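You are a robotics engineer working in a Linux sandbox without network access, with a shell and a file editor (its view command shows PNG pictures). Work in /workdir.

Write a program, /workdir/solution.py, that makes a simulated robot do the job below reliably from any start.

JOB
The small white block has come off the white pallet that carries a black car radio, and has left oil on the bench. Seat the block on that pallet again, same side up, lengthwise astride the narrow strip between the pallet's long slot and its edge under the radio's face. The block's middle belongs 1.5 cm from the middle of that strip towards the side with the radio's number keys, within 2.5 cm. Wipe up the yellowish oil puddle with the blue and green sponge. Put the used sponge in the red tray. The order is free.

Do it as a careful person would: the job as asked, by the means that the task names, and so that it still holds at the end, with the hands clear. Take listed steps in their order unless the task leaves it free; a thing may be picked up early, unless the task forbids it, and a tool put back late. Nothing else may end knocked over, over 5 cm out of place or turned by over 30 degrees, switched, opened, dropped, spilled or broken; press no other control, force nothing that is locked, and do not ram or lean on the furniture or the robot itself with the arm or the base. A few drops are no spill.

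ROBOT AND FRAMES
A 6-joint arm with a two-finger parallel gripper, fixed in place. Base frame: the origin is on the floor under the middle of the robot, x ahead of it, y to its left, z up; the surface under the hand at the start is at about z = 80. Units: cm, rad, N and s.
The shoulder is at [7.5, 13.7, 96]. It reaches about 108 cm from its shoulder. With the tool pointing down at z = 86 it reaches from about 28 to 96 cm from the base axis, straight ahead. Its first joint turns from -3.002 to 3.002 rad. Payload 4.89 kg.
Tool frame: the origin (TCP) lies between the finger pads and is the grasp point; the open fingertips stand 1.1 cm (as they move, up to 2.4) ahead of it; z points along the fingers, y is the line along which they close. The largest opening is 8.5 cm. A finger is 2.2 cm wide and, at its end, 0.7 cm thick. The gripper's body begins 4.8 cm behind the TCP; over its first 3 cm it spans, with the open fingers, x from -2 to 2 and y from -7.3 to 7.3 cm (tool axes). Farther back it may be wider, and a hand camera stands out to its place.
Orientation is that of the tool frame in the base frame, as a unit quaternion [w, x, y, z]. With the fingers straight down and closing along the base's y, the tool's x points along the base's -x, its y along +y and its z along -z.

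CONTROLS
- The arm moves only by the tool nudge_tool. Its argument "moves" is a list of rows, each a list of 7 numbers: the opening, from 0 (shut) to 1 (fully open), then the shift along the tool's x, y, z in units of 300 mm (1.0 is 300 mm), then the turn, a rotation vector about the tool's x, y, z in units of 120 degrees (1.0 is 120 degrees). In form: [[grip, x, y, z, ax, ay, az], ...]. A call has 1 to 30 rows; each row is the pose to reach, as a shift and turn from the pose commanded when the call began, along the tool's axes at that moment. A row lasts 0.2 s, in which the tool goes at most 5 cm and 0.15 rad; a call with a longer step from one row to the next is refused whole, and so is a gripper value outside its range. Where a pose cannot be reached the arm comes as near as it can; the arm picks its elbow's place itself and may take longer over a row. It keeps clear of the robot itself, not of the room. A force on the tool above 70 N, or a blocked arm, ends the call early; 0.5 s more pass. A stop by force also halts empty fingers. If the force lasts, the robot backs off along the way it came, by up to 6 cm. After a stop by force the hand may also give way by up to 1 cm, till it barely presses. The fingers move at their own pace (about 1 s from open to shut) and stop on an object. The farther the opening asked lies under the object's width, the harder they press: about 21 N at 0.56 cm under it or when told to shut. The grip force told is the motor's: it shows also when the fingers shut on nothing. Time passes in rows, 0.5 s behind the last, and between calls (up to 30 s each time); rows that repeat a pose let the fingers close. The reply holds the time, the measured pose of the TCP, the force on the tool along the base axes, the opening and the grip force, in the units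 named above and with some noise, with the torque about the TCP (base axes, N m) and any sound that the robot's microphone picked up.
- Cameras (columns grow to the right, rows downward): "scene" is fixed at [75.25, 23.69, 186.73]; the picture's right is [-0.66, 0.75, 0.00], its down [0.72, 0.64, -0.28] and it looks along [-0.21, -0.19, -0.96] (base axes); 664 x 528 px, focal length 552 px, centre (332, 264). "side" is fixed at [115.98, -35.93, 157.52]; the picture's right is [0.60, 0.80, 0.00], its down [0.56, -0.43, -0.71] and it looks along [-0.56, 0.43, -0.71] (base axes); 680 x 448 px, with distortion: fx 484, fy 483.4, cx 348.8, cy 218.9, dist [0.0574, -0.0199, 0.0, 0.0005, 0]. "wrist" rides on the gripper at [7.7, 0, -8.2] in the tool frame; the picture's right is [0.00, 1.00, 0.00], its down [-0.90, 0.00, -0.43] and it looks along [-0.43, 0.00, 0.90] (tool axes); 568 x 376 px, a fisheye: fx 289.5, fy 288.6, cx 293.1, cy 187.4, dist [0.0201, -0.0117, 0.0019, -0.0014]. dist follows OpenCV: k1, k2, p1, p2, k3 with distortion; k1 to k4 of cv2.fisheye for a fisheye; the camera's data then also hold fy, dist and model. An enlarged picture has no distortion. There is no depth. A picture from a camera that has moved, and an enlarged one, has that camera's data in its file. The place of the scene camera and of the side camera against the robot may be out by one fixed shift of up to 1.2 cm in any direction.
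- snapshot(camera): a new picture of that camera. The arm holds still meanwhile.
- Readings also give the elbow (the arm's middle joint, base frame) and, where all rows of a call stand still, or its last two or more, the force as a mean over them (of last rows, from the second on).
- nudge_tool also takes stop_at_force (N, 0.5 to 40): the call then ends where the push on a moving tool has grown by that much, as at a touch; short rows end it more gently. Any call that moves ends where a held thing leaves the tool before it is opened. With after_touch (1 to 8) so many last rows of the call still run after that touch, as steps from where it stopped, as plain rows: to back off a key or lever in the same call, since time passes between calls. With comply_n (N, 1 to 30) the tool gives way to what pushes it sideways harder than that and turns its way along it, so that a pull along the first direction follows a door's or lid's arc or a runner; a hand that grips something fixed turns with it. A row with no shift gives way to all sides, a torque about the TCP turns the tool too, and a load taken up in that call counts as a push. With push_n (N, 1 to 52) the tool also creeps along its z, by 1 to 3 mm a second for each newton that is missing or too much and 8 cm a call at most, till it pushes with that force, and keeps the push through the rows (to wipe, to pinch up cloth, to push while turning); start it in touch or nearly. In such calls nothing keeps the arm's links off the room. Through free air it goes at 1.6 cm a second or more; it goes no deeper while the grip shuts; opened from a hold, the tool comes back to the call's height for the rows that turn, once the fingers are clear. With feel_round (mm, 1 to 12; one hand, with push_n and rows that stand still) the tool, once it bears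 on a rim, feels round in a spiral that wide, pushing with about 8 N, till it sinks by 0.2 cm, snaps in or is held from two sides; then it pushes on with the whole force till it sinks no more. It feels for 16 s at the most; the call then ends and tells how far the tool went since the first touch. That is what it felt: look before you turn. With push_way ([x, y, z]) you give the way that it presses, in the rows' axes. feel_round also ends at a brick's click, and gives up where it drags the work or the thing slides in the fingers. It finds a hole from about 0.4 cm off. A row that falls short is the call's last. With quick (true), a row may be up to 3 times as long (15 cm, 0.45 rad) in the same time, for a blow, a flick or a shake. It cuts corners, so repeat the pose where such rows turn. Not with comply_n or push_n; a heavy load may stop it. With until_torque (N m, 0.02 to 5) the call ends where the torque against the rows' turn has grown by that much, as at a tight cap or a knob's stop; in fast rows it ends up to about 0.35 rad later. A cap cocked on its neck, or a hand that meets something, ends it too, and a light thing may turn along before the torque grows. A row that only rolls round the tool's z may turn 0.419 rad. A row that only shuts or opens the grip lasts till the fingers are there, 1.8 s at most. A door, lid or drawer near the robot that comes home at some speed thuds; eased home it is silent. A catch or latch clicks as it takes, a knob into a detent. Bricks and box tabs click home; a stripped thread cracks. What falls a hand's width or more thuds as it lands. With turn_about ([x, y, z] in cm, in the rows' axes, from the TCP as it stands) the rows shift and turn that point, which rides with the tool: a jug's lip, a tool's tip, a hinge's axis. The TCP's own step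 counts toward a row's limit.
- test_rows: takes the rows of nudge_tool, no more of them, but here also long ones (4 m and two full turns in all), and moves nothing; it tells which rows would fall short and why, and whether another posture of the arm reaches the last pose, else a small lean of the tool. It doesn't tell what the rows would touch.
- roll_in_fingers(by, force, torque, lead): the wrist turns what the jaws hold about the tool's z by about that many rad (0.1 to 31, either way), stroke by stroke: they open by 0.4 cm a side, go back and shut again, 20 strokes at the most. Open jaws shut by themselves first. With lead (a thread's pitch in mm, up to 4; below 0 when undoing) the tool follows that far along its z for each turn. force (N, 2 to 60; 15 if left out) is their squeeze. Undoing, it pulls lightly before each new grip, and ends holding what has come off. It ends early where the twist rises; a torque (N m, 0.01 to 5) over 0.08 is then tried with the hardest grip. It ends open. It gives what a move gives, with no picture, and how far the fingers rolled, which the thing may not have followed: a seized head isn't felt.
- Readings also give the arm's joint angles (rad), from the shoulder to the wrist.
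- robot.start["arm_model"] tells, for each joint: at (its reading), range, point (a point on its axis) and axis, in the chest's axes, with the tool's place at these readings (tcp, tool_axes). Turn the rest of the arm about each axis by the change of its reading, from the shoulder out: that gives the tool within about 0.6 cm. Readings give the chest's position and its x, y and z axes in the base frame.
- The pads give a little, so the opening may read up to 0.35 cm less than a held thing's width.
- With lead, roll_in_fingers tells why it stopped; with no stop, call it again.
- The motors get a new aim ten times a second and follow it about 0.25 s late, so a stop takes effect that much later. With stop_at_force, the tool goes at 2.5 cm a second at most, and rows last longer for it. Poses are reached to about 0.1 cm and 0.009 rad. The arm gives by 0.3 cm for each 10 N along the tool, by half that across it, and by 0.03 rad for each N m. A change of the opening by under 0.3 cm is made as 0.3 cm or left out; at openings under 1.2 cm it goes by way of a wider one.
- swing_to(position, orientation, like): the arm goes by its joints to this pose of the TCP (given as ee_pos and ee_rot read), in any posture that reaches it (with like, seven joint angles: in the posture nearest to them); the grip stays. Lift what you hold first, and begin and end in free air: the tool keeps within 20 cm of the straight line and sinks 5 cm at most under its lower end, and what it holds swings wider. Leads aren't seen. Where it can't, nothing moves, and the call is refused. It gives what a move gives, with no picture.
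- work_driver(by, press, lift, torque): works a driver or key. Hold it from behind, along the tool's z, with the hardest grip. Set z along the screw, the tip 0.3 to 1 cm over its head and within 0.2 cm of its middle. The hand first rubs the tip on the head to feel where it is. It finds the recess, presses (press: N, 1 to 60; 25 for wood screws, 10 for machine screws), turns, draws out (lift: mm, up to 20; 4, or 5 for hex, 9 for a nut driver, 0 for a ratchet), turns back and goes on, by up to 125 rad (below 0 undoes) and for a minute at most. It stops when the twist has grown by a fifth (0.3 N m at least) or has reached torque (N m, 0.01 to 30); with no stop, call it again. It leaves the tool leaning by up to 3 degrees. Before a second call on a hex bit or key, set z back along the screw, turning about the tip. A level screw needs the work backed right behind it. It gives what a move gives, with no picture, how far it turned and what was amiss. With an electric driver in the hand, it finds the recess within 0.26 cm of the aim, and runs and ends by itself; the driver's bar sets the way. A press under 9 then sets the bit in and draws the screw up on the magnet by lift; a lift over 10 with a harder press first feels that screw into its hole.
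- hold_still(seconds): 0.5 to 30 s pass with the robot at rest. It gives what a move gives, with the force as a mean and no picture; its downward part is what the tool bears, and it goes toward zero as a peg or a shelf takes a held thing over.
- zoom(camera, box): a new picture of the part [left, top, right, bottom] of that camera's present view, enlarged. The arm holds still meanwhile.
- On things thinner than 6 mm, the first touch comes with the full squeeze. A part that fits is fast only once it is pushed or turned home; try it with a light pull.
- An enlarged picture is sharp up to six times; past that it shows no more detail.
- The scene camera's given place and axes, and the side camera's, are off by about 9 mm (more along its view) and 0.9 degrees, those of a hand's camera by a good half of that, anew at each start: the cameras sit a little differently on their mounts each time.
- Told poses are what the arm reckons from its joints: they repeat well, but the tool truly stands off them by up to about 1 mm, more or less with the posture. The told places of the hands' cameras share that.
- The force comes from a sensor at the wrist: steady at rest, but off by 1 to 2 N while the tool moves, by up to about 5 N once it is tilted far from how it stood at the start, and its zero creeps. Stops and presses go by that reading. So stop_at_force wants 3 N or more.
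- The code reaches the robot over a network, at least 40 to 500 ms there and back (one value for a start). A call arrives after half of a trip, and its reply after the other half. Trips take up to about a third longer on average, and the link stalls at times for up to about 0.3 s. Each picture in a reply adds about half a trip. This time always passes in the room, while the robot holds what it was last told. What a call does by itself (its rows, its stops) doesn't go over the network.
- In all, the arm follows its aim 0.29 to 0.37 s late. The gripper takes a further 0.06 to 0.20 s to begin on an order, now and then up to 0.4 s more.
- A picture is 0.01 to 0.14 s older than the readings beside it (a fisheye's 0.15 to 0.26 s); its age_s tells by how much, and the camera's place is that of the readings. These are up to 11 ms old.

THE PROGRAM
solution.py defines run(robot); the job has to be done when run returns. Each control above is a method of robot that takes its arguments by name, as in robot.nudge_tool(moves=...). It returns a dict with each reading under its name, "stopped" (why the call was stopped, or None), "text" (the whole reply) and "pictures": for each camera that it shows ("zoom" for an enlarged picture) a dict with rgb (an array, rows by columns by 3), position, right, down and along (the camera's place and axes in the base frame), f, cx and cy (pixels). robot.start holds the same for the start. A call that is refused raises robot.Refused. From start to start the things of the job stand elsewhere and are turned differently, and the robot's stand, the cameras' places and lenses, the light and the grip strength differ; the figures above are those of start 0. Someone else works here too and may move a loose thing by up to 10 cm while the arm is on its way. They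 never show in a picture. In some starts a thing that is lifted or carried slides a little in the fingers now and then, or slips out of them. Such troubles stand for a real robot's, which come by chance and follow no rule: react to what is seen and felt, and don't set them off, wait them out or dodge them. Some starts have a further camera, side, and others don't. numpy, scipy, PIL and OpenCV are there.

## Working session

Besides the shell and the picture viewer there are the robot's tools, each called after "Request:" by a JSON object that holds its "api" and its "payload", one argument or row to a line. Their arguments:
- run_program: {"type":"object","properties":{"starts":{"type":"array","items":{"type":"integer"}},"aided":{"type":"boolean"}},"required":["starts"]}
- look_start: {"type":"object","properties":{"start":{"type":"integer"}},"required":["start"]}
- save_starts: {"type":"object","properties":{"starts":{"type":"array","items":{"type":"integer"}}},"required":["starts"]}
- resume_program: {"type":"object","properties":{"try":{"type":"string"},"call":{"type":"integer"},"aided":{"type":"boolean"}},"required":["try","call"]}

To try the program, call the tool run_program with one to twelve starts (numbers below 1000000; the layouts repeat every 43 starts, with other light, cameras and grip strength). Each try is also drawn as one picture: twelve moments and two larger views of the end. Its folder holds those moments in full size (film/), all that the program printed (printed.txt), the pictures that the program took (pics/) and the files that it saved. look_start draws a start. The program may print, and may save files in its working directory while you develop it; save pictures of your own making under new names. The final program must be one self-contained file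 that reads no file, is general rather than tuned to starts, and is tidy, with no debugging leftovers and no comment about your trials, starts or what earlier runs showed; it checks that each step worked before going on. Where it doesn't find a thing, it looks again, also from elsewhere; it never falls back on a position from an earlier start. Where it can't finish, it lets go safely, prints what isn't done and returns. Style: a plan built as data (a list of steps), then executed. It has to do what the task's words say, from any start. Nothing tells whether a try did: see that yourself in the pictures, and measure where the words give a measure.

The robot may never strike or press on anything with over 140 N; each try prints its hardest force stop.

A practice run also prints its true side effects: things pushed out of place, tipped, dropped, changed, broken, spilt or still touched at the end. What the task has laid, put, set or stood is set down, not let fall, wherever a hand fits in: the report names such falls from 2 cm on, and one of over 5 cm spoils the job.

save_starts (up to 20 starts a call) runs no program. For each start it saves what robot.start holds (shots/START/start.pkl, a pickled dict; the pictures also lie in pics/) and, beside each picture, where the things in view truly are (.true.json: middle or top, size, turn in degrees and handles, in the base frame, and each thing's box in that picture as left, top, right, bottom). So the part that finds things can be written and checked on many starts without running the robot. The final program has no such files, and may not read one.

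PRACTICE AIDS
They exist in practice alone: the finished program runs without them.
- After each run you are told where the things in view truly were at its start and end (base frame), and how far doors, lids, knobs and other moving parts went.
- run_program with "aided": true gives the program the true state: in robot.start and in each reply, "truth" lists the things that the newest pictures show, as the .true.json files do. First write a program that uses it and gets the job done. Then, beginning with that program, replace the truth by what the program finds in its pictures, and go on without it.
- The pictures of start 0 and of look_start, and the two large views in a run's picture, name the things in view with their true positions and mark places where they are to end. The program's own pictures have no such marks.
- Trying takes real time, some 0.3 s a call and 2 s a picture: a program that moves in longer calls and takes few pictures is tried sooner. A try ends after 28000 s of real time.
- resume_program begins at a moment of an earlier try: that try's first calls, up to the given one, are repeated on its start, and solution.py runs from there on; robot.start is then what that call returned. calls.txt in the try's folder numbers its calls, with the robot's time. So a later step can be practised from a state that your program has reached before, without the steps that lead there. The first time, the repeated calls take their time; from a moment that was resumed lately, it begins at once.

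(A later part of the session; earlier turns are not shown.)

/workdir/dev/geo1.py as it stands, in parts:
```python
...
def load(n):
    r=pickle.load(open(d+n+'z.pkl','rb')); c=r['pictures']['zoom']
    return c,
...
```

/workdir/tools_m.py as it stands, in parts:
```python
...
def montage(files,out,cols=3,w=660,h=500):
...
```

View /workdir/tmp/a.png

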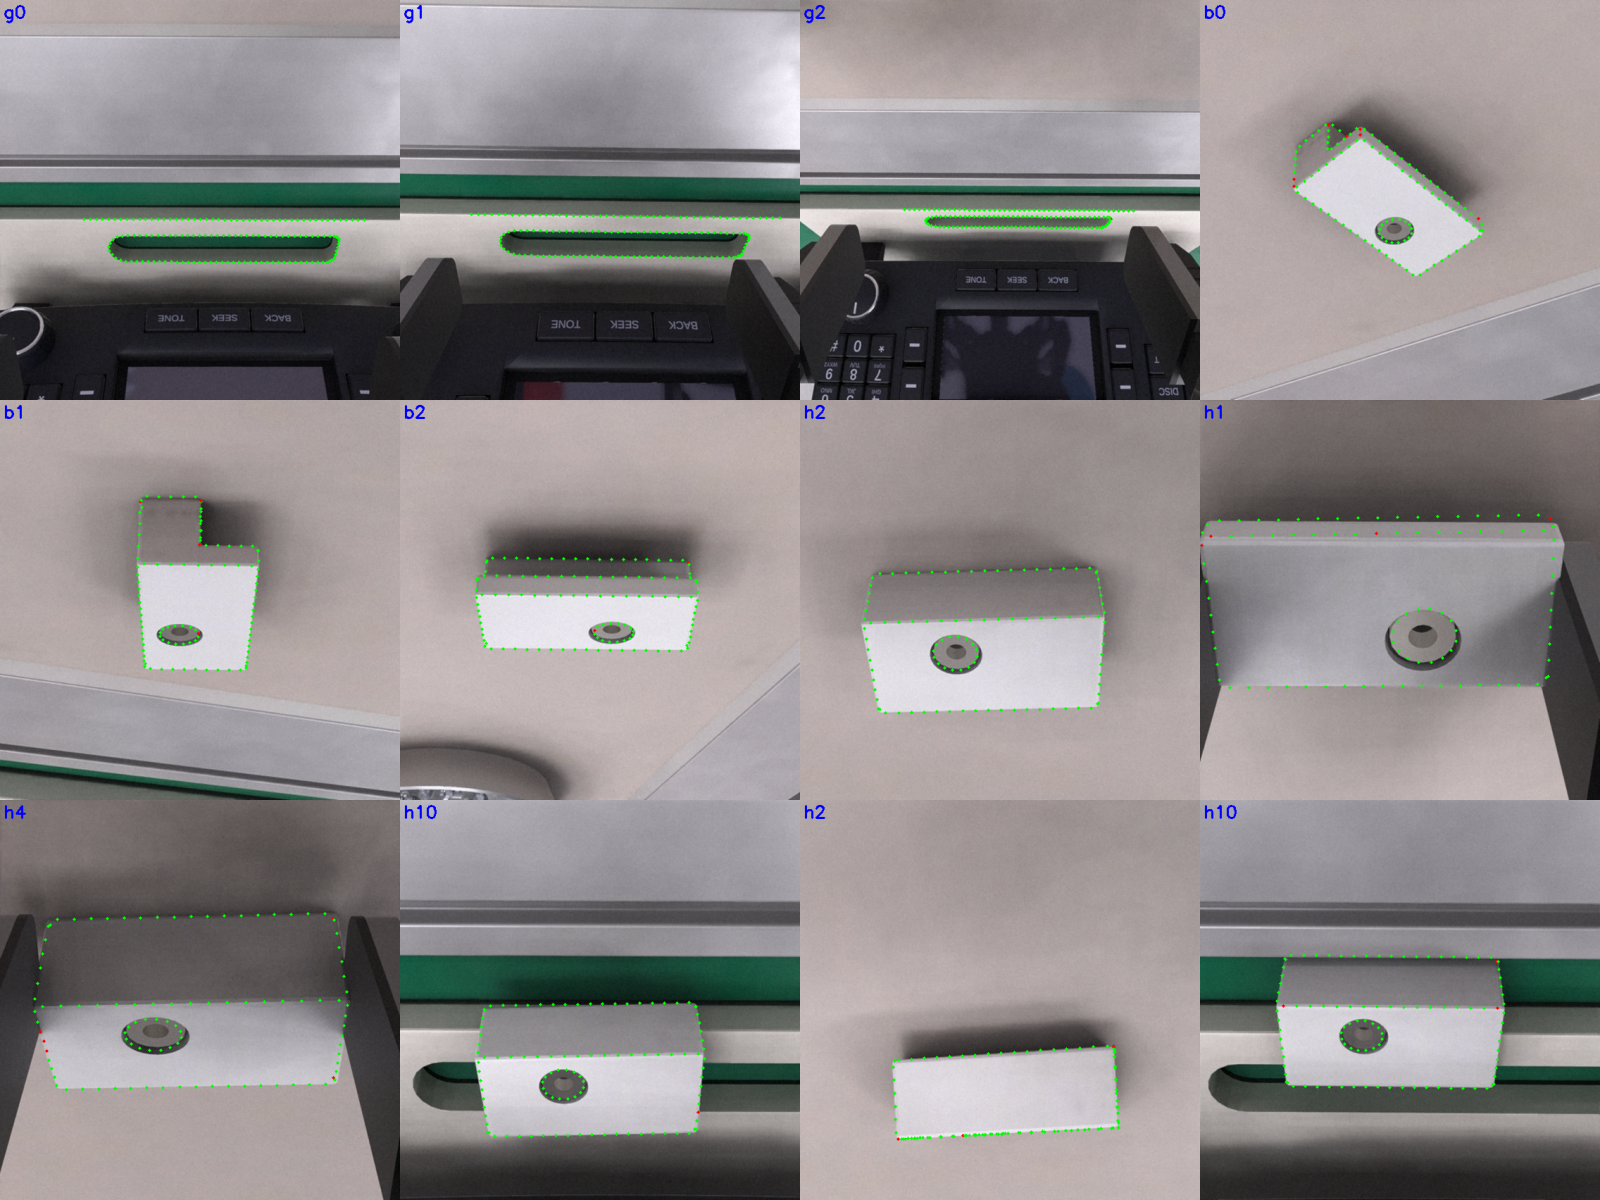

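```bash
cd /workdir; python3 - <<'E'
import pickle,json,numpy as np
s=pickle.load(open('shots/0/start.pkl','rb'))
print(s.keys()); print(json.dumps(s['arm_model'],default=str)[:2500])
print({k:(v if k!='rgb' else v.shape) for k,v in s['pictures']['wrist'].items()})
import glob
print(glob.glob('shots/0/pics/*'))
t=json.load(open(glob.glob('shots/0/pics/*scene*.true.json')[0]))
for x in (t if isinstance(t,list) else t['things']): print(x)
E
cat dev/t_spot.py dev/stats.py; cat tools_m.py
```

```text
dict_keys(['stopped', 'text', 'time_s', 'ee_pos', 'ee_rot', 'ft_force', 'wrist_torque', 'gripper_width', 'grasp_force', 'joint angles', 'elbow', 'chest position', 'chest axes', 'pictures', 'arm_model'])
{"at": [-0.11118, -0.02094, 0.0, 1.65684, 1.63555, 1.57132, -0.11118], "range": [[-2.96706, 2.96706], [-1.65806, 1.95477], [0.0, 0.0], [0.03491, 2.86234], [-1.15192, 4.76475], [-2.96706, 2.96706], [-3.05433, 3.05433]], "point": [[6.0, 0.0, 0.0], [7.53, 13.71, 0.0], [7.53, 13.71, 0.0], [5.19, 0.79, 42.49], [44.07, -3.55, 39.94], [45.48, 9.07, 39.94], [55.41, 7.96, 29.94]], "axis": [[0.0, 0.0, 1.0], [0.111, 0.9938, 0.0], [0.0, 0.0, 0.0], [0.111, 0.9938, 0.0], [-0.111, -0.9938, 0.0], [-0.9938, 0.111, 0.0003], [-0.0004, -0.0005, -1.0]], "slides": [false, false, false, false, false, false, false], "tcp": [55.41, 7.95, 15.73], "tool_axes": [[-1.0, 0.0001, 0.0004], [0.0001, 1.0, -0.0005], [-0.0004, -0.0005, -1.0]]}
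{'position': array([ 47.68,   7.86, 119.87]), 'right': array([-1.5e-03,  1.0e+00, -4.0e-04]), 'down': array([0.9025, 0.0016, 0.4307]), 'along': array([ 4.307e-01,  2.000e-04, -9.025e-01]), 'f': 289.5, 'cx': 293.1, 'cy': 187.4, 'fy': 288.6, 'dist': array([ 0.0201, -0.0117,  0.0019, -0.0014]), 'model': 'fisheye', 'age_s': 0.245, 'rgb': (376, 568, 3)}
['shots/0/pics/000_wrist.true.json', 'shots/0/pics/000_scene.png', 'shots/0/pics/000_side.true.json', 'shots/0/pics/000_wrist.json', 'shots/0/pics/000_scene.json', 'shots/0/pics/000_scene.true.json', 'shots/0/pics/000_wrist.png', 'shots/0/pics/000_side.json', 'shots/0/pics/000_side.png']
{'name': 'small white edge block', 'centre': [84.9, 0.9, 80.9], 'size': [5.0, 2.6, 1.8], 'yaw': 63.0, 'tilt': 0, 'foot_top_z': [80.0, 81.8], 'box': [204, 360, 225, 390]}
{'name': 'pallet front edge', 'top': [90.7, 16.8, 80.0], 'size': [6.0, 2.8], 'yaw': -45.0}
{'name': 'sponge', 'centre': [40.2, 12.0, 81.6], 'corners': [[42.8, 16.7, 80.3], [34.8, 12.7, 82.9], [37.5, 7.3, 80.3], [45.5, 11.4, 80.3]], 'top_z': 83.2, 'box': [388, 219, 430, 273]}
{'name': 'reject tray', 'centre': [73.2, -20.3, 82.7], 'size': [11.0, 16.0, 5.5], 'yaw': 4.0, 'tilt': 0, 'foot_top_z': [80.0, 85.5], 'box': [130, 212, 229, 304]}
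{'name': 'scan button', 'centre': [46.9, 28.8, 82.6], 'handles': [[46.9, 28.8, 83.0]], 'moves': 'slides', 'axis': [0.0, 0.0, -1.0], 'now': -0.0, 'shut_open': [0.0, 0.2], 'box': [449, 319, 459, 329]}
{'name': 'yellow code scanner', 'centre': [47.7, 27.9, 81.3], 'size': [11.5, 4.6, 2.7], 'yaw': -45.0, 'tilt': 0, 'foot_top_z': [80.0, 82.7], 'box': [416, 312, 478, 339]}
{'name': 'radio power key', 'centre': [87.0, 28.5, 93.6], 'handles': [[86.8, 28.4, 93.6]], 'moves': 'slides', 'axis': [0.77, 0.63, -0.14], 'now': -0.0, 'shut_open': [0.0, 0.1], 'box': [298, 493, 322, 498]}
{'name': 'radio fm key', 'centre': [86.2, 29.1, 92.0], 'handles': [[86.0, 29.0, 92.0]], 'moves': 'slides', 'axis': [0.77, 0.62, -0.14], 'now': -0.0, 'shut_open': [0.0, 0.1], 'box': [311, 490, 322, 494]}
{'name': 'radio am key', 'centre': [87.4, 27.6, 92.0], 'handles': [[87.3, 27.4, 92.0]], 'moves': 'slides', 'axis': [0.76, 0.64, -0.14], 'now': -0.0, 'shut_open': [0.0, 0.1], 'box': [298, 490, 310, 493]}
{'name': 'radio aux key', 'centre': [86.0, 29.0, 90.4], 'handles': [[85.8, 28.8, 90.4]], 'moves': 'slides', 'axis': [0.77, 0.62, -0.14], 'now': -0.0, 'shut_open': [0.0, 0.1]}
{'name': 'radio disc key', 'centre': [87.3, 27.5, 90.4], 'handles': [[87.1, 27.3, 90.4]], 'moves': 'slides', 'axis': [0.76, 0.64, -0.14], 'now': -0.0, 'shut_open': [0.0, 0.1], 'box': [299, 487, 310, 490]}
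{'name': 'radio mute key', 'centre': [85.8, 28.8, 88.8], 'handles': [[85.7, 28.7, 88.8]], 'moves': 'slides', 'axis': [0.77, 0.62, -0.14], 'now': -0.0, 'shut_open': [0.0, 0.1]}
{'name': 'radio upper left soft key', 'centre': [88.9, 25.5, 90.2], 'handles': [[88.7, 25.4, 90.2]], 'moves': 'slides', 'axis': [0.74, 0.66, -0.14], 'now': -0.0, 'shut_open': [0.0, 0.1], 'box': [285, 486, 294, 491]}
{'name': 'radio test key', 'centre': [87.1, 27.3, 88.8], 'handles': [[87.0, 27.1, 88.8]], 'moves': 'slides', 'axis': [0.76, 0.64, -0.14], 'now': -0.0, 'shut_open': [0.0, 0.1]}
{'name': 'radio lower left soft key', 'centre': [88.7, 25.3, 88.1], 'handles': [[88.5, 25.2, 88.1]], 'moves': 'slides', 'axis': [0.74, 0.66, -0.14], 'now': -0.0, 'shut_open': [0.0, 0.1]}
{'name': 'radio volume knob', 'centre': [85.7, 27.4, 85.5], 'handles': [[85.5, 27.3, 85.5]], 'moves': 'turns', 'axis': [0.7, 0.7, -0.14], 'pivot': [86.1, 27.9, 85.4], 'now': 0.0, 'shut_open': [0.0, 270.0], 'box': [303, 473, 322, 485]}
import sys,pickle,json,time,glob
exec(open('dev/p1_head.py').read())
G=Grid((45,0,81.),100,.25) 
G=Grid((20,0,81.),105,.25)
for i in (list(range(20))+list(range(43,63)) if len(sys.argv)<2 else map(int,sys.argv[1:])):
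    d=pickle.load(open(f'shots/{i}/start.pkl','rb')); T={}
    for f in glob.glob(f'shots/{i}/pics/*.true.json'):
        for t in json.load(open(f))['things']: T[t['name']]=t
    tr={'tray':T['reject tray']['centre'],'sp':T['sponge']['centre'],'seat':T['pallet front edge']['top'],'blk':T['small white edge block']['centre']}
    for cam in ('scene','side'):
        t0=time.time(); top=Overhead(View(d['pictures'][cam]),G); out=[]
        for k,fn in dict(tray=spot_trays,sp=spot_sponges,seat=spot_seats,blk=spot_blocks,oil=spot_puddles).items():
            s=sorted(fn(top),key=lambda s:-s.score)
            if k=='oil': out.append('oil '+' '.join('%.2f(%.0f,%.0f)'%(q.score,*q.position[:2]) for q in s[:3]))
            else: out.append(k+' '+' '.join('%.2f/%.0f'%(q.score,np.hypot(*(q.position[:2]-tr[k][:2]))) for q in s[:2])+(' y%.0f'%wrap(yaw_of(s[0].detail)-math.radians(T['pallet front edge']['yaw']+90)).__mul__(57.3) if k=='seat' and s else ''))
        print(i,cam[:2],'|'.join(out))
print(time.time()-t0)
import sys; sys.path.insert(0,'dev')
from base import *
import glob,json
S={}
for i in list(range(20))+list(range(43,63)):
    d=pickle.load(open(f'shots/{i}/start.pkl','rb'))
    if 'side' not in d['pictures']: print(i,'no side')
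    for cam,c in d['pictures'].items():
        T={t['name']:t for t in json.load(open(f'shots/{i}/pics/000_{cam}.true.json'))['things']}
        im=cv2.GaussianBlur(c['rgb'].astype('f4'),(0,0),1)
        mx,mn=im.max(2),im.min(2); m=(mx-mn<.3*mx)&(mx>90); ref=np.median(im[m],0); n=im/ref
        S.setdefault(('ref',cam),[]).append(ref)
        for k in ['sponge','reject tray','small white edge block']:
            if cam=='scene' and (k not in T or 'box' not in T[k]): print(i,'not in scene',k)
        if cam=='scene' and 'pallet front edge' not in T: print(i,'pallet not in scene')
        if 'sponge' in T and 'box' in T['sponge']:
            l,t,r,b=T['sponge']['box']; p=n[t:b+1,l:r+1].reshape(-1,3)
            g=p[(p[:,1]>1.2*p[:,0])&(p[:,1]>p[:,2]*1.1)]; bl=p[(p[:,2]>1.3*p[:,0])&(p[:,2]>1.2*p[:,1])]
            f=lambda q:(lambda v:[v[0]/v[1],v[2]/v[1],v[1]])(np.median(q,0))
            if len(g)>200: S.setdefault(('green',cam),[]).append(f(g))
            if len(bl)>50: S.setdefault(('blue',cam),[]).append(f(bl))
        p=n.reshape(-1,3); g=p[(p[:,1]>1.5*p[:,0])&(p[:,1]>p[:,2]*1.1)]
        if len(g)>8000: S.setdefault(('belt',cam),[]).append(f(g))
        if 'reject tray' in T and 'box' in T['reject tray']:
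            l,t,r,b=T['reject tray']['box']; p=n[t:b+1,l:r+1].reshape(-1,3); g=p[p[:,0]>1.5*p[:,1]]
            if len(g)>200: v=np.median(g,0); S.setdefault(('red',cam),[]).append([v[1]/v[0],v[2]/v[0],v[0]])
for k in sorted(S):
    a=np.array(S[k]); print(k,len(a),np.round(a.min(0),2),np.round(np.median(a,0),2),np.round(a.max(0),2))
import cv2,numpy as np,sys
def montage(files,out,cols=3,w=660,h=500):
    ims=[]
    for f in files:
        im=cv2.imread(f) if isinstance(f,str) else f
        if im is None: im=np.zeros((h,w,3),np.uint8)
        s=min(w/im.shape[1],h/im.shape[0]); im=cv2.resize(im,None,fx=s,fy=s,interpolation=cv2.INTER_AREA if s<1 else cv2.INTER_CUBIC)
        c=np.zeros((h,w,3),np.uint8); c[:im.shape[0],:im.shape[1]]=im[:h,:w]
        if isinstance(f,str): cv2.putText(c,f[-32:],(5,15),0,0.5,(0,0,255),1)
        ims.append(c)
    while len(ims)%cols: ims.append(np.zeros((h,w,3),np.uint8))
    cv2.imwrite(out,np.vstack([np.hstack(ims[i:i+cols]) for i in range(0,len(ims),cols)]))
```

View /workdir/start0/pics/000_scene.png

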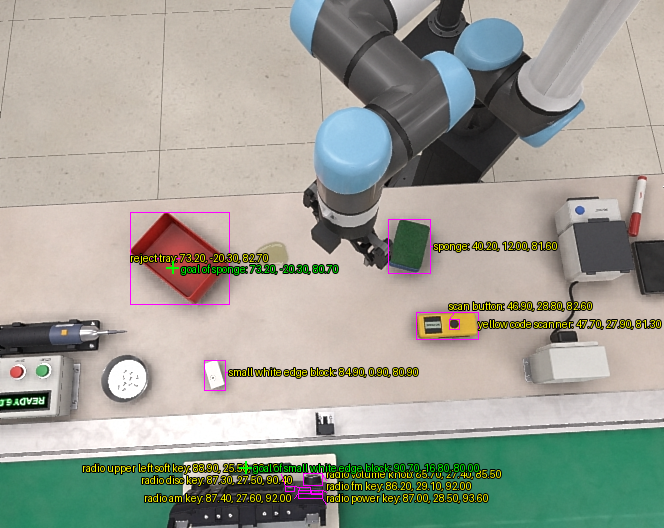

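View /workdir/start0/pics/000_wrist.png

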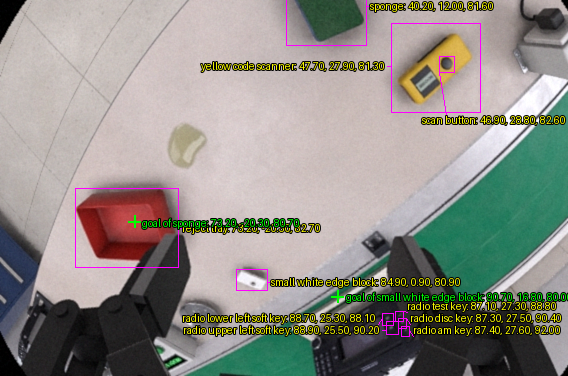

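```bash
cd /workdir; python3 - <<'E'
import sys; sys.path.insert(0,'.')
from tools_m import montage
montage([f'shots/{i}/pics/000_scene.png' for i in range(20)],'tmp/a.png',5,400,318)
import json,glob,math,numpy as np
for i in range(20):
    T={}
    for f in glob.glob(f'shots/{i}/pics/*.true.json'):
        for t in json.load(open(f))['things']: T[t['name']]=t
    g=T['pallet front edge']; y=math.radians(g['yaw']+90); R=np.array([[math.cos(y),math.sin(y)],[-math.sin(y),math.cos(y)]])
    L=lambda p:np.round(R@(np.array(p[:2])-g['top'][:2])).astype(int)
    b=T['small white edge block']
    print(i,'seat',g['top'][:2],round(g['yaw']+90),'base',L([6,0]),'blk',L(b['centre']),round((b['yaw']-g['yaw']+180)%360-180),'sp',L(T['sponge']['centre']),'tray',L(T['reject tray']['centre']),round((T['reject tray']['yaw']-g['yaw']+90)%180-90),'scan',L(T['yellow code scanner']['centre']) if 'yellow code scanner' in T else None)
E
```

```text
0 seat [90.7, 16.8] 45 base [-72  48] blk [-15  -7] 108 sp [-39  32] tray [-39 -14] 49 scan [-23  38]
1 seat [97.8, 16.8] 45 base [-77  53] blk [-13  -9] 69 sp [-39  35] tray [-40 -24] 51 scan [-23  38]
2 seat [90.7, 16.8] 45 base [-72  48] blk [-15 -11] 86 sp [-19   8] tray [-37 -15] 22 scan [-23  38]
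3 seat [94.3, 20.3] 45 base [-77  48] blk [-28  -2] 102 sp [-22   9] tray [-41 -42] 9 scan [-22  38]
4 seat [94.3, 13.3] 45 base [-72  53] blk [-10  -1] -161 sp [-48  22] tray [-40 -19] 20 scan None
5 seat [71.0, -52.3] 0 base [-65  52] blk [-20  -7] -13 sp [-42  25] tray [-46 -25] -51 scan None
6 seat [94.3, 13.2] 45 base [-72  53] blk [-13 -10] -45 sp [-19   7] tray [-43 -32] -58 scan [-22  38]
7 seat [52.3, 71.0] 90 base [-71  46] blk [-17  -3] 177 sp [-14   8] tray [-37 -13] -27 scan None
8 seat [97.8, 16.8] 45 base [-77  53] blk [-14  -5] -158 sp [-17  12] tray [-36 -13] -84 scan [-23  38]
9 seat [94.3, 13.2] 45 base [-72  53] blk [-14  -3] -82 sp [-20  15] tray [-41 -14] -73 scan None
10 seat [97.8, 16.8] 45 base [-77  53] blk [-28  -2] 2 sp [-11  21] tray [-37 -38] -10 scan None
11 seat [87.2, 20.3] 45 base [-72  43] blk [-14  -6] 113 sp [-32  25] tray [-37 -21] -76 scan [-22  38]
12 seat [94.3, 13.3] 45 base [-72  53] blk [-11  -4] 12 sp [-43  27] tray [-46 -13] -58 scan [-23  38]
13 seat [90.7, 23.9] 45 base [-77  43] blk [-21  -9] 64 sp [-35  31] tray [-41 -27] -52 scan None
14 seat [97.8, 16.8] 45 base [-77  53] blk [-20  -9] -120 sp [-42  33] tray [-42 -34] -46 scan None
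15 seat [57.3, 71.0] 90 base [-71  51] blk [-15  -4] -156 sp [-31  22] tray [-42 -19] 14 scan None
16 seat [94.3, 20.3] 45 base [-77  48] blk [-15  -2] -98 sp [-40  34] tray [-43 -25] 22 scan [-22  38]
17 seat [71.0, -57.3] 0 base [-65  57] blk [-16  -4] -77 sp [-35  23] tray [-40 -28] 64 scan [-22  38]
18 seat [90.7, 16.8] 45 base [-72  48] blk [-19  -9] -1 sp [-41  28] tray [-46 -26] -11 scan None
19 seat [52.3, 71.0] 90 base [-71  46] blk [-17  -7] -8 sp [-22  26] tray [-42 -29] 46 scan [-23  38]
```

View /workdir/tmp/a.png

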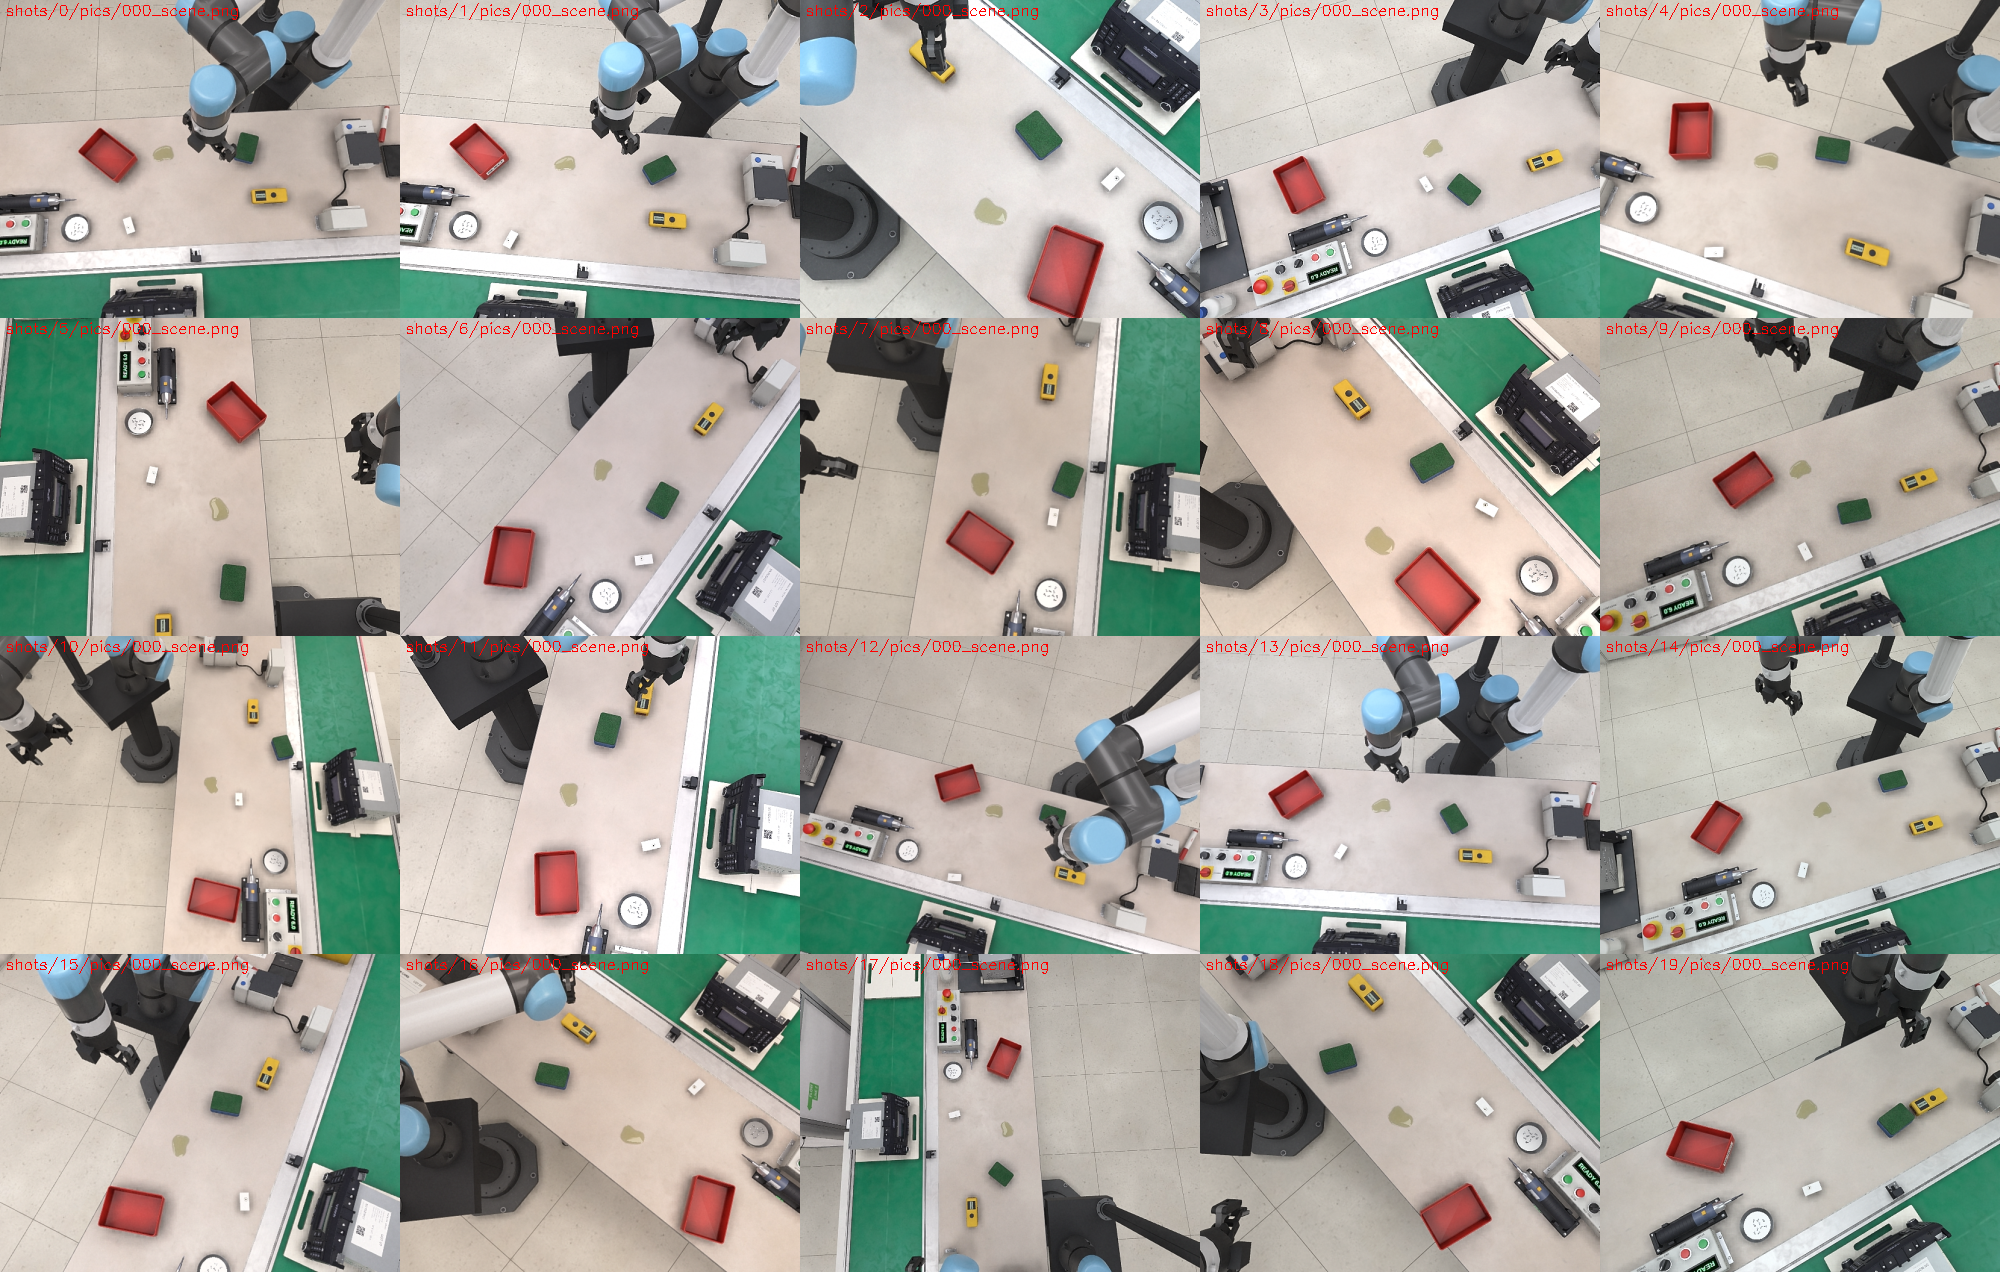

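```bash
cd /workdir; python3 - <<'E'
import sys; sys.path.insert(0,'.')
from tools_m import montage
montage([f'shots/{i}/pics/000_side.png' for i in (0,3,5,8,15,17)],'tmp/a.png',3,640,422)
import pickle,numpy as np
for i in range(20):
    s=pickle.load(open(f'shots/{i}/start.pkl','rb')); print(i,s['ee_pos'],np.round(s['ee_rot'],2),np.round(s['joint angles'],2),s['chest position'])
E
```

```text
0 [55.4, 7.98, 111.73] [0. 0. 1. 0.] [-0.11 -0.02  0.    1.66  1.64  1.57 -0.11] [0.0, -0.0, 96.01]
1 [60.02, 5.93, 113.01] [0. 0. 1. 0.] [-0.14  0.08  0.    1.52  1.6   1.57 -0.14] [-0.0, -0.0, 95.99]
2 [53.46, 16.88, 110.94] [0. 0. 1. 0.] [ 0.07 -0.01  0.    1.67  1.66  1.57  0.07] [-0.01, 0.0, 96.01]
3 [43.11, 17.98, 116.75] [0. 0. 1. 0.] [ 0.12 -0.24  0.    1.72  1.48  1.57  0.12] [0.01, -0.0, 96.0]
4 [53.25, -16.16, 107.97] [ 0. -0.  1.  0.] [-0.6  -0.01  0.    1.75  1.73  1.57 -0.6 ] [0.0, 0.01, 95.98]
5 [1.85, -54.3, 107.78] [0. 0. 1. 0.] [-1.9   0.1   0.    1.64  1.73  1.57 -1.9 ] [0.0, 0.02, 96.0]
6 [48.7, 22.75, 113.89] [0. 0. 1. 0.] [ 0.21 -0.06  0.    1.64  1.58  1.57  0.21] [-0.0, -0.01, 96.01]
7 [54.85, 5.46, 117.17] [0. 0. 1. 0.] [-0.17 -0.04  0.    1.54  1.5   1.57 -0.17] [-0.0, -0.0, 96.01]
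8 [43.7, 18.41, 115.79] [0. 0. 1. 0.] [ 0.13 -0.22  0.    1.73  1.5   1.57  0.13] [0.0, -0.01, 96.01]
9 [51.35, -22.52, 115.81] [0. 0. 1. 0.] [-0.73 -0.01  0.    1.54  1.53  1.57 -0.73] [-0.0, -0.01, 95.98]
10 [40.98, -42.76, 115.34] [0. 0. 1. 0.] [-1.13  0.1   0.    1.43  1.54  1.57 -1.13] [-0.01, 0.02, 96.01]
11 [54.18, 23.38, 108.53] [0. 0. 1. 0.] [0.2  0.07 0.   1.65 1.72 1.57 0.2 ] [-0.0, -0.01, 96.0]
12 [55.29, 8.98, 115.92] [0. 0. 1. 0.] [-0.09 -0.02  0.    1.55  1.53  1.57 -0.09] [-0.01, -0.0, 96.02]
13 [55.42, -0.45, 112.61] [ 0. -0.  1.  0.] [-0.28 -0.04  0.    1.65  1.61  1.57 -0.29] [0.03, 0.01, 95.99]
14 [53.47, -31.57, 111.53] [ 0. -0.  1.  0.] [-0.83  0.15  0.    1.48  1.63  1.57 -0.83] [0.0, -0.01, 96.0]
15 [48.77, 15.4, 112.25] [0. 0. 1. 0.] [ 0.05 -0.13  0.    1.75  1.61  1.57  0.04] [-0.01, 0.01, 95.98]
16 [50.28, 30.56, 107.73] [0. 0. 1. 0.] [0.35 0.08 0.   1.66 1.74 1.57 0.35] [-0.0, -0.01, 95.99]
17 [60.44, -7.56, 111.06] [ 0.  0.  1. -0.] [-0.38  0.1   0.    1.55  1.65  1.57 -0.38] [0.02, 0.01, 96.01]
18 [32.84, -35.1, 117.15] [-0. -0.  1.  0.] [-1.23 -0.16  0.    1.65  1.48  1.57 -1.23] [-0.0, -0.01, 95.98]
19 [30.18, 37.49, 116.1] [-0.  0.  1.  0.] [ 0.69 -0.16  0.    1.67  1.51  1.57  0.69] [-0.01, -0.02, 96.02]
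```

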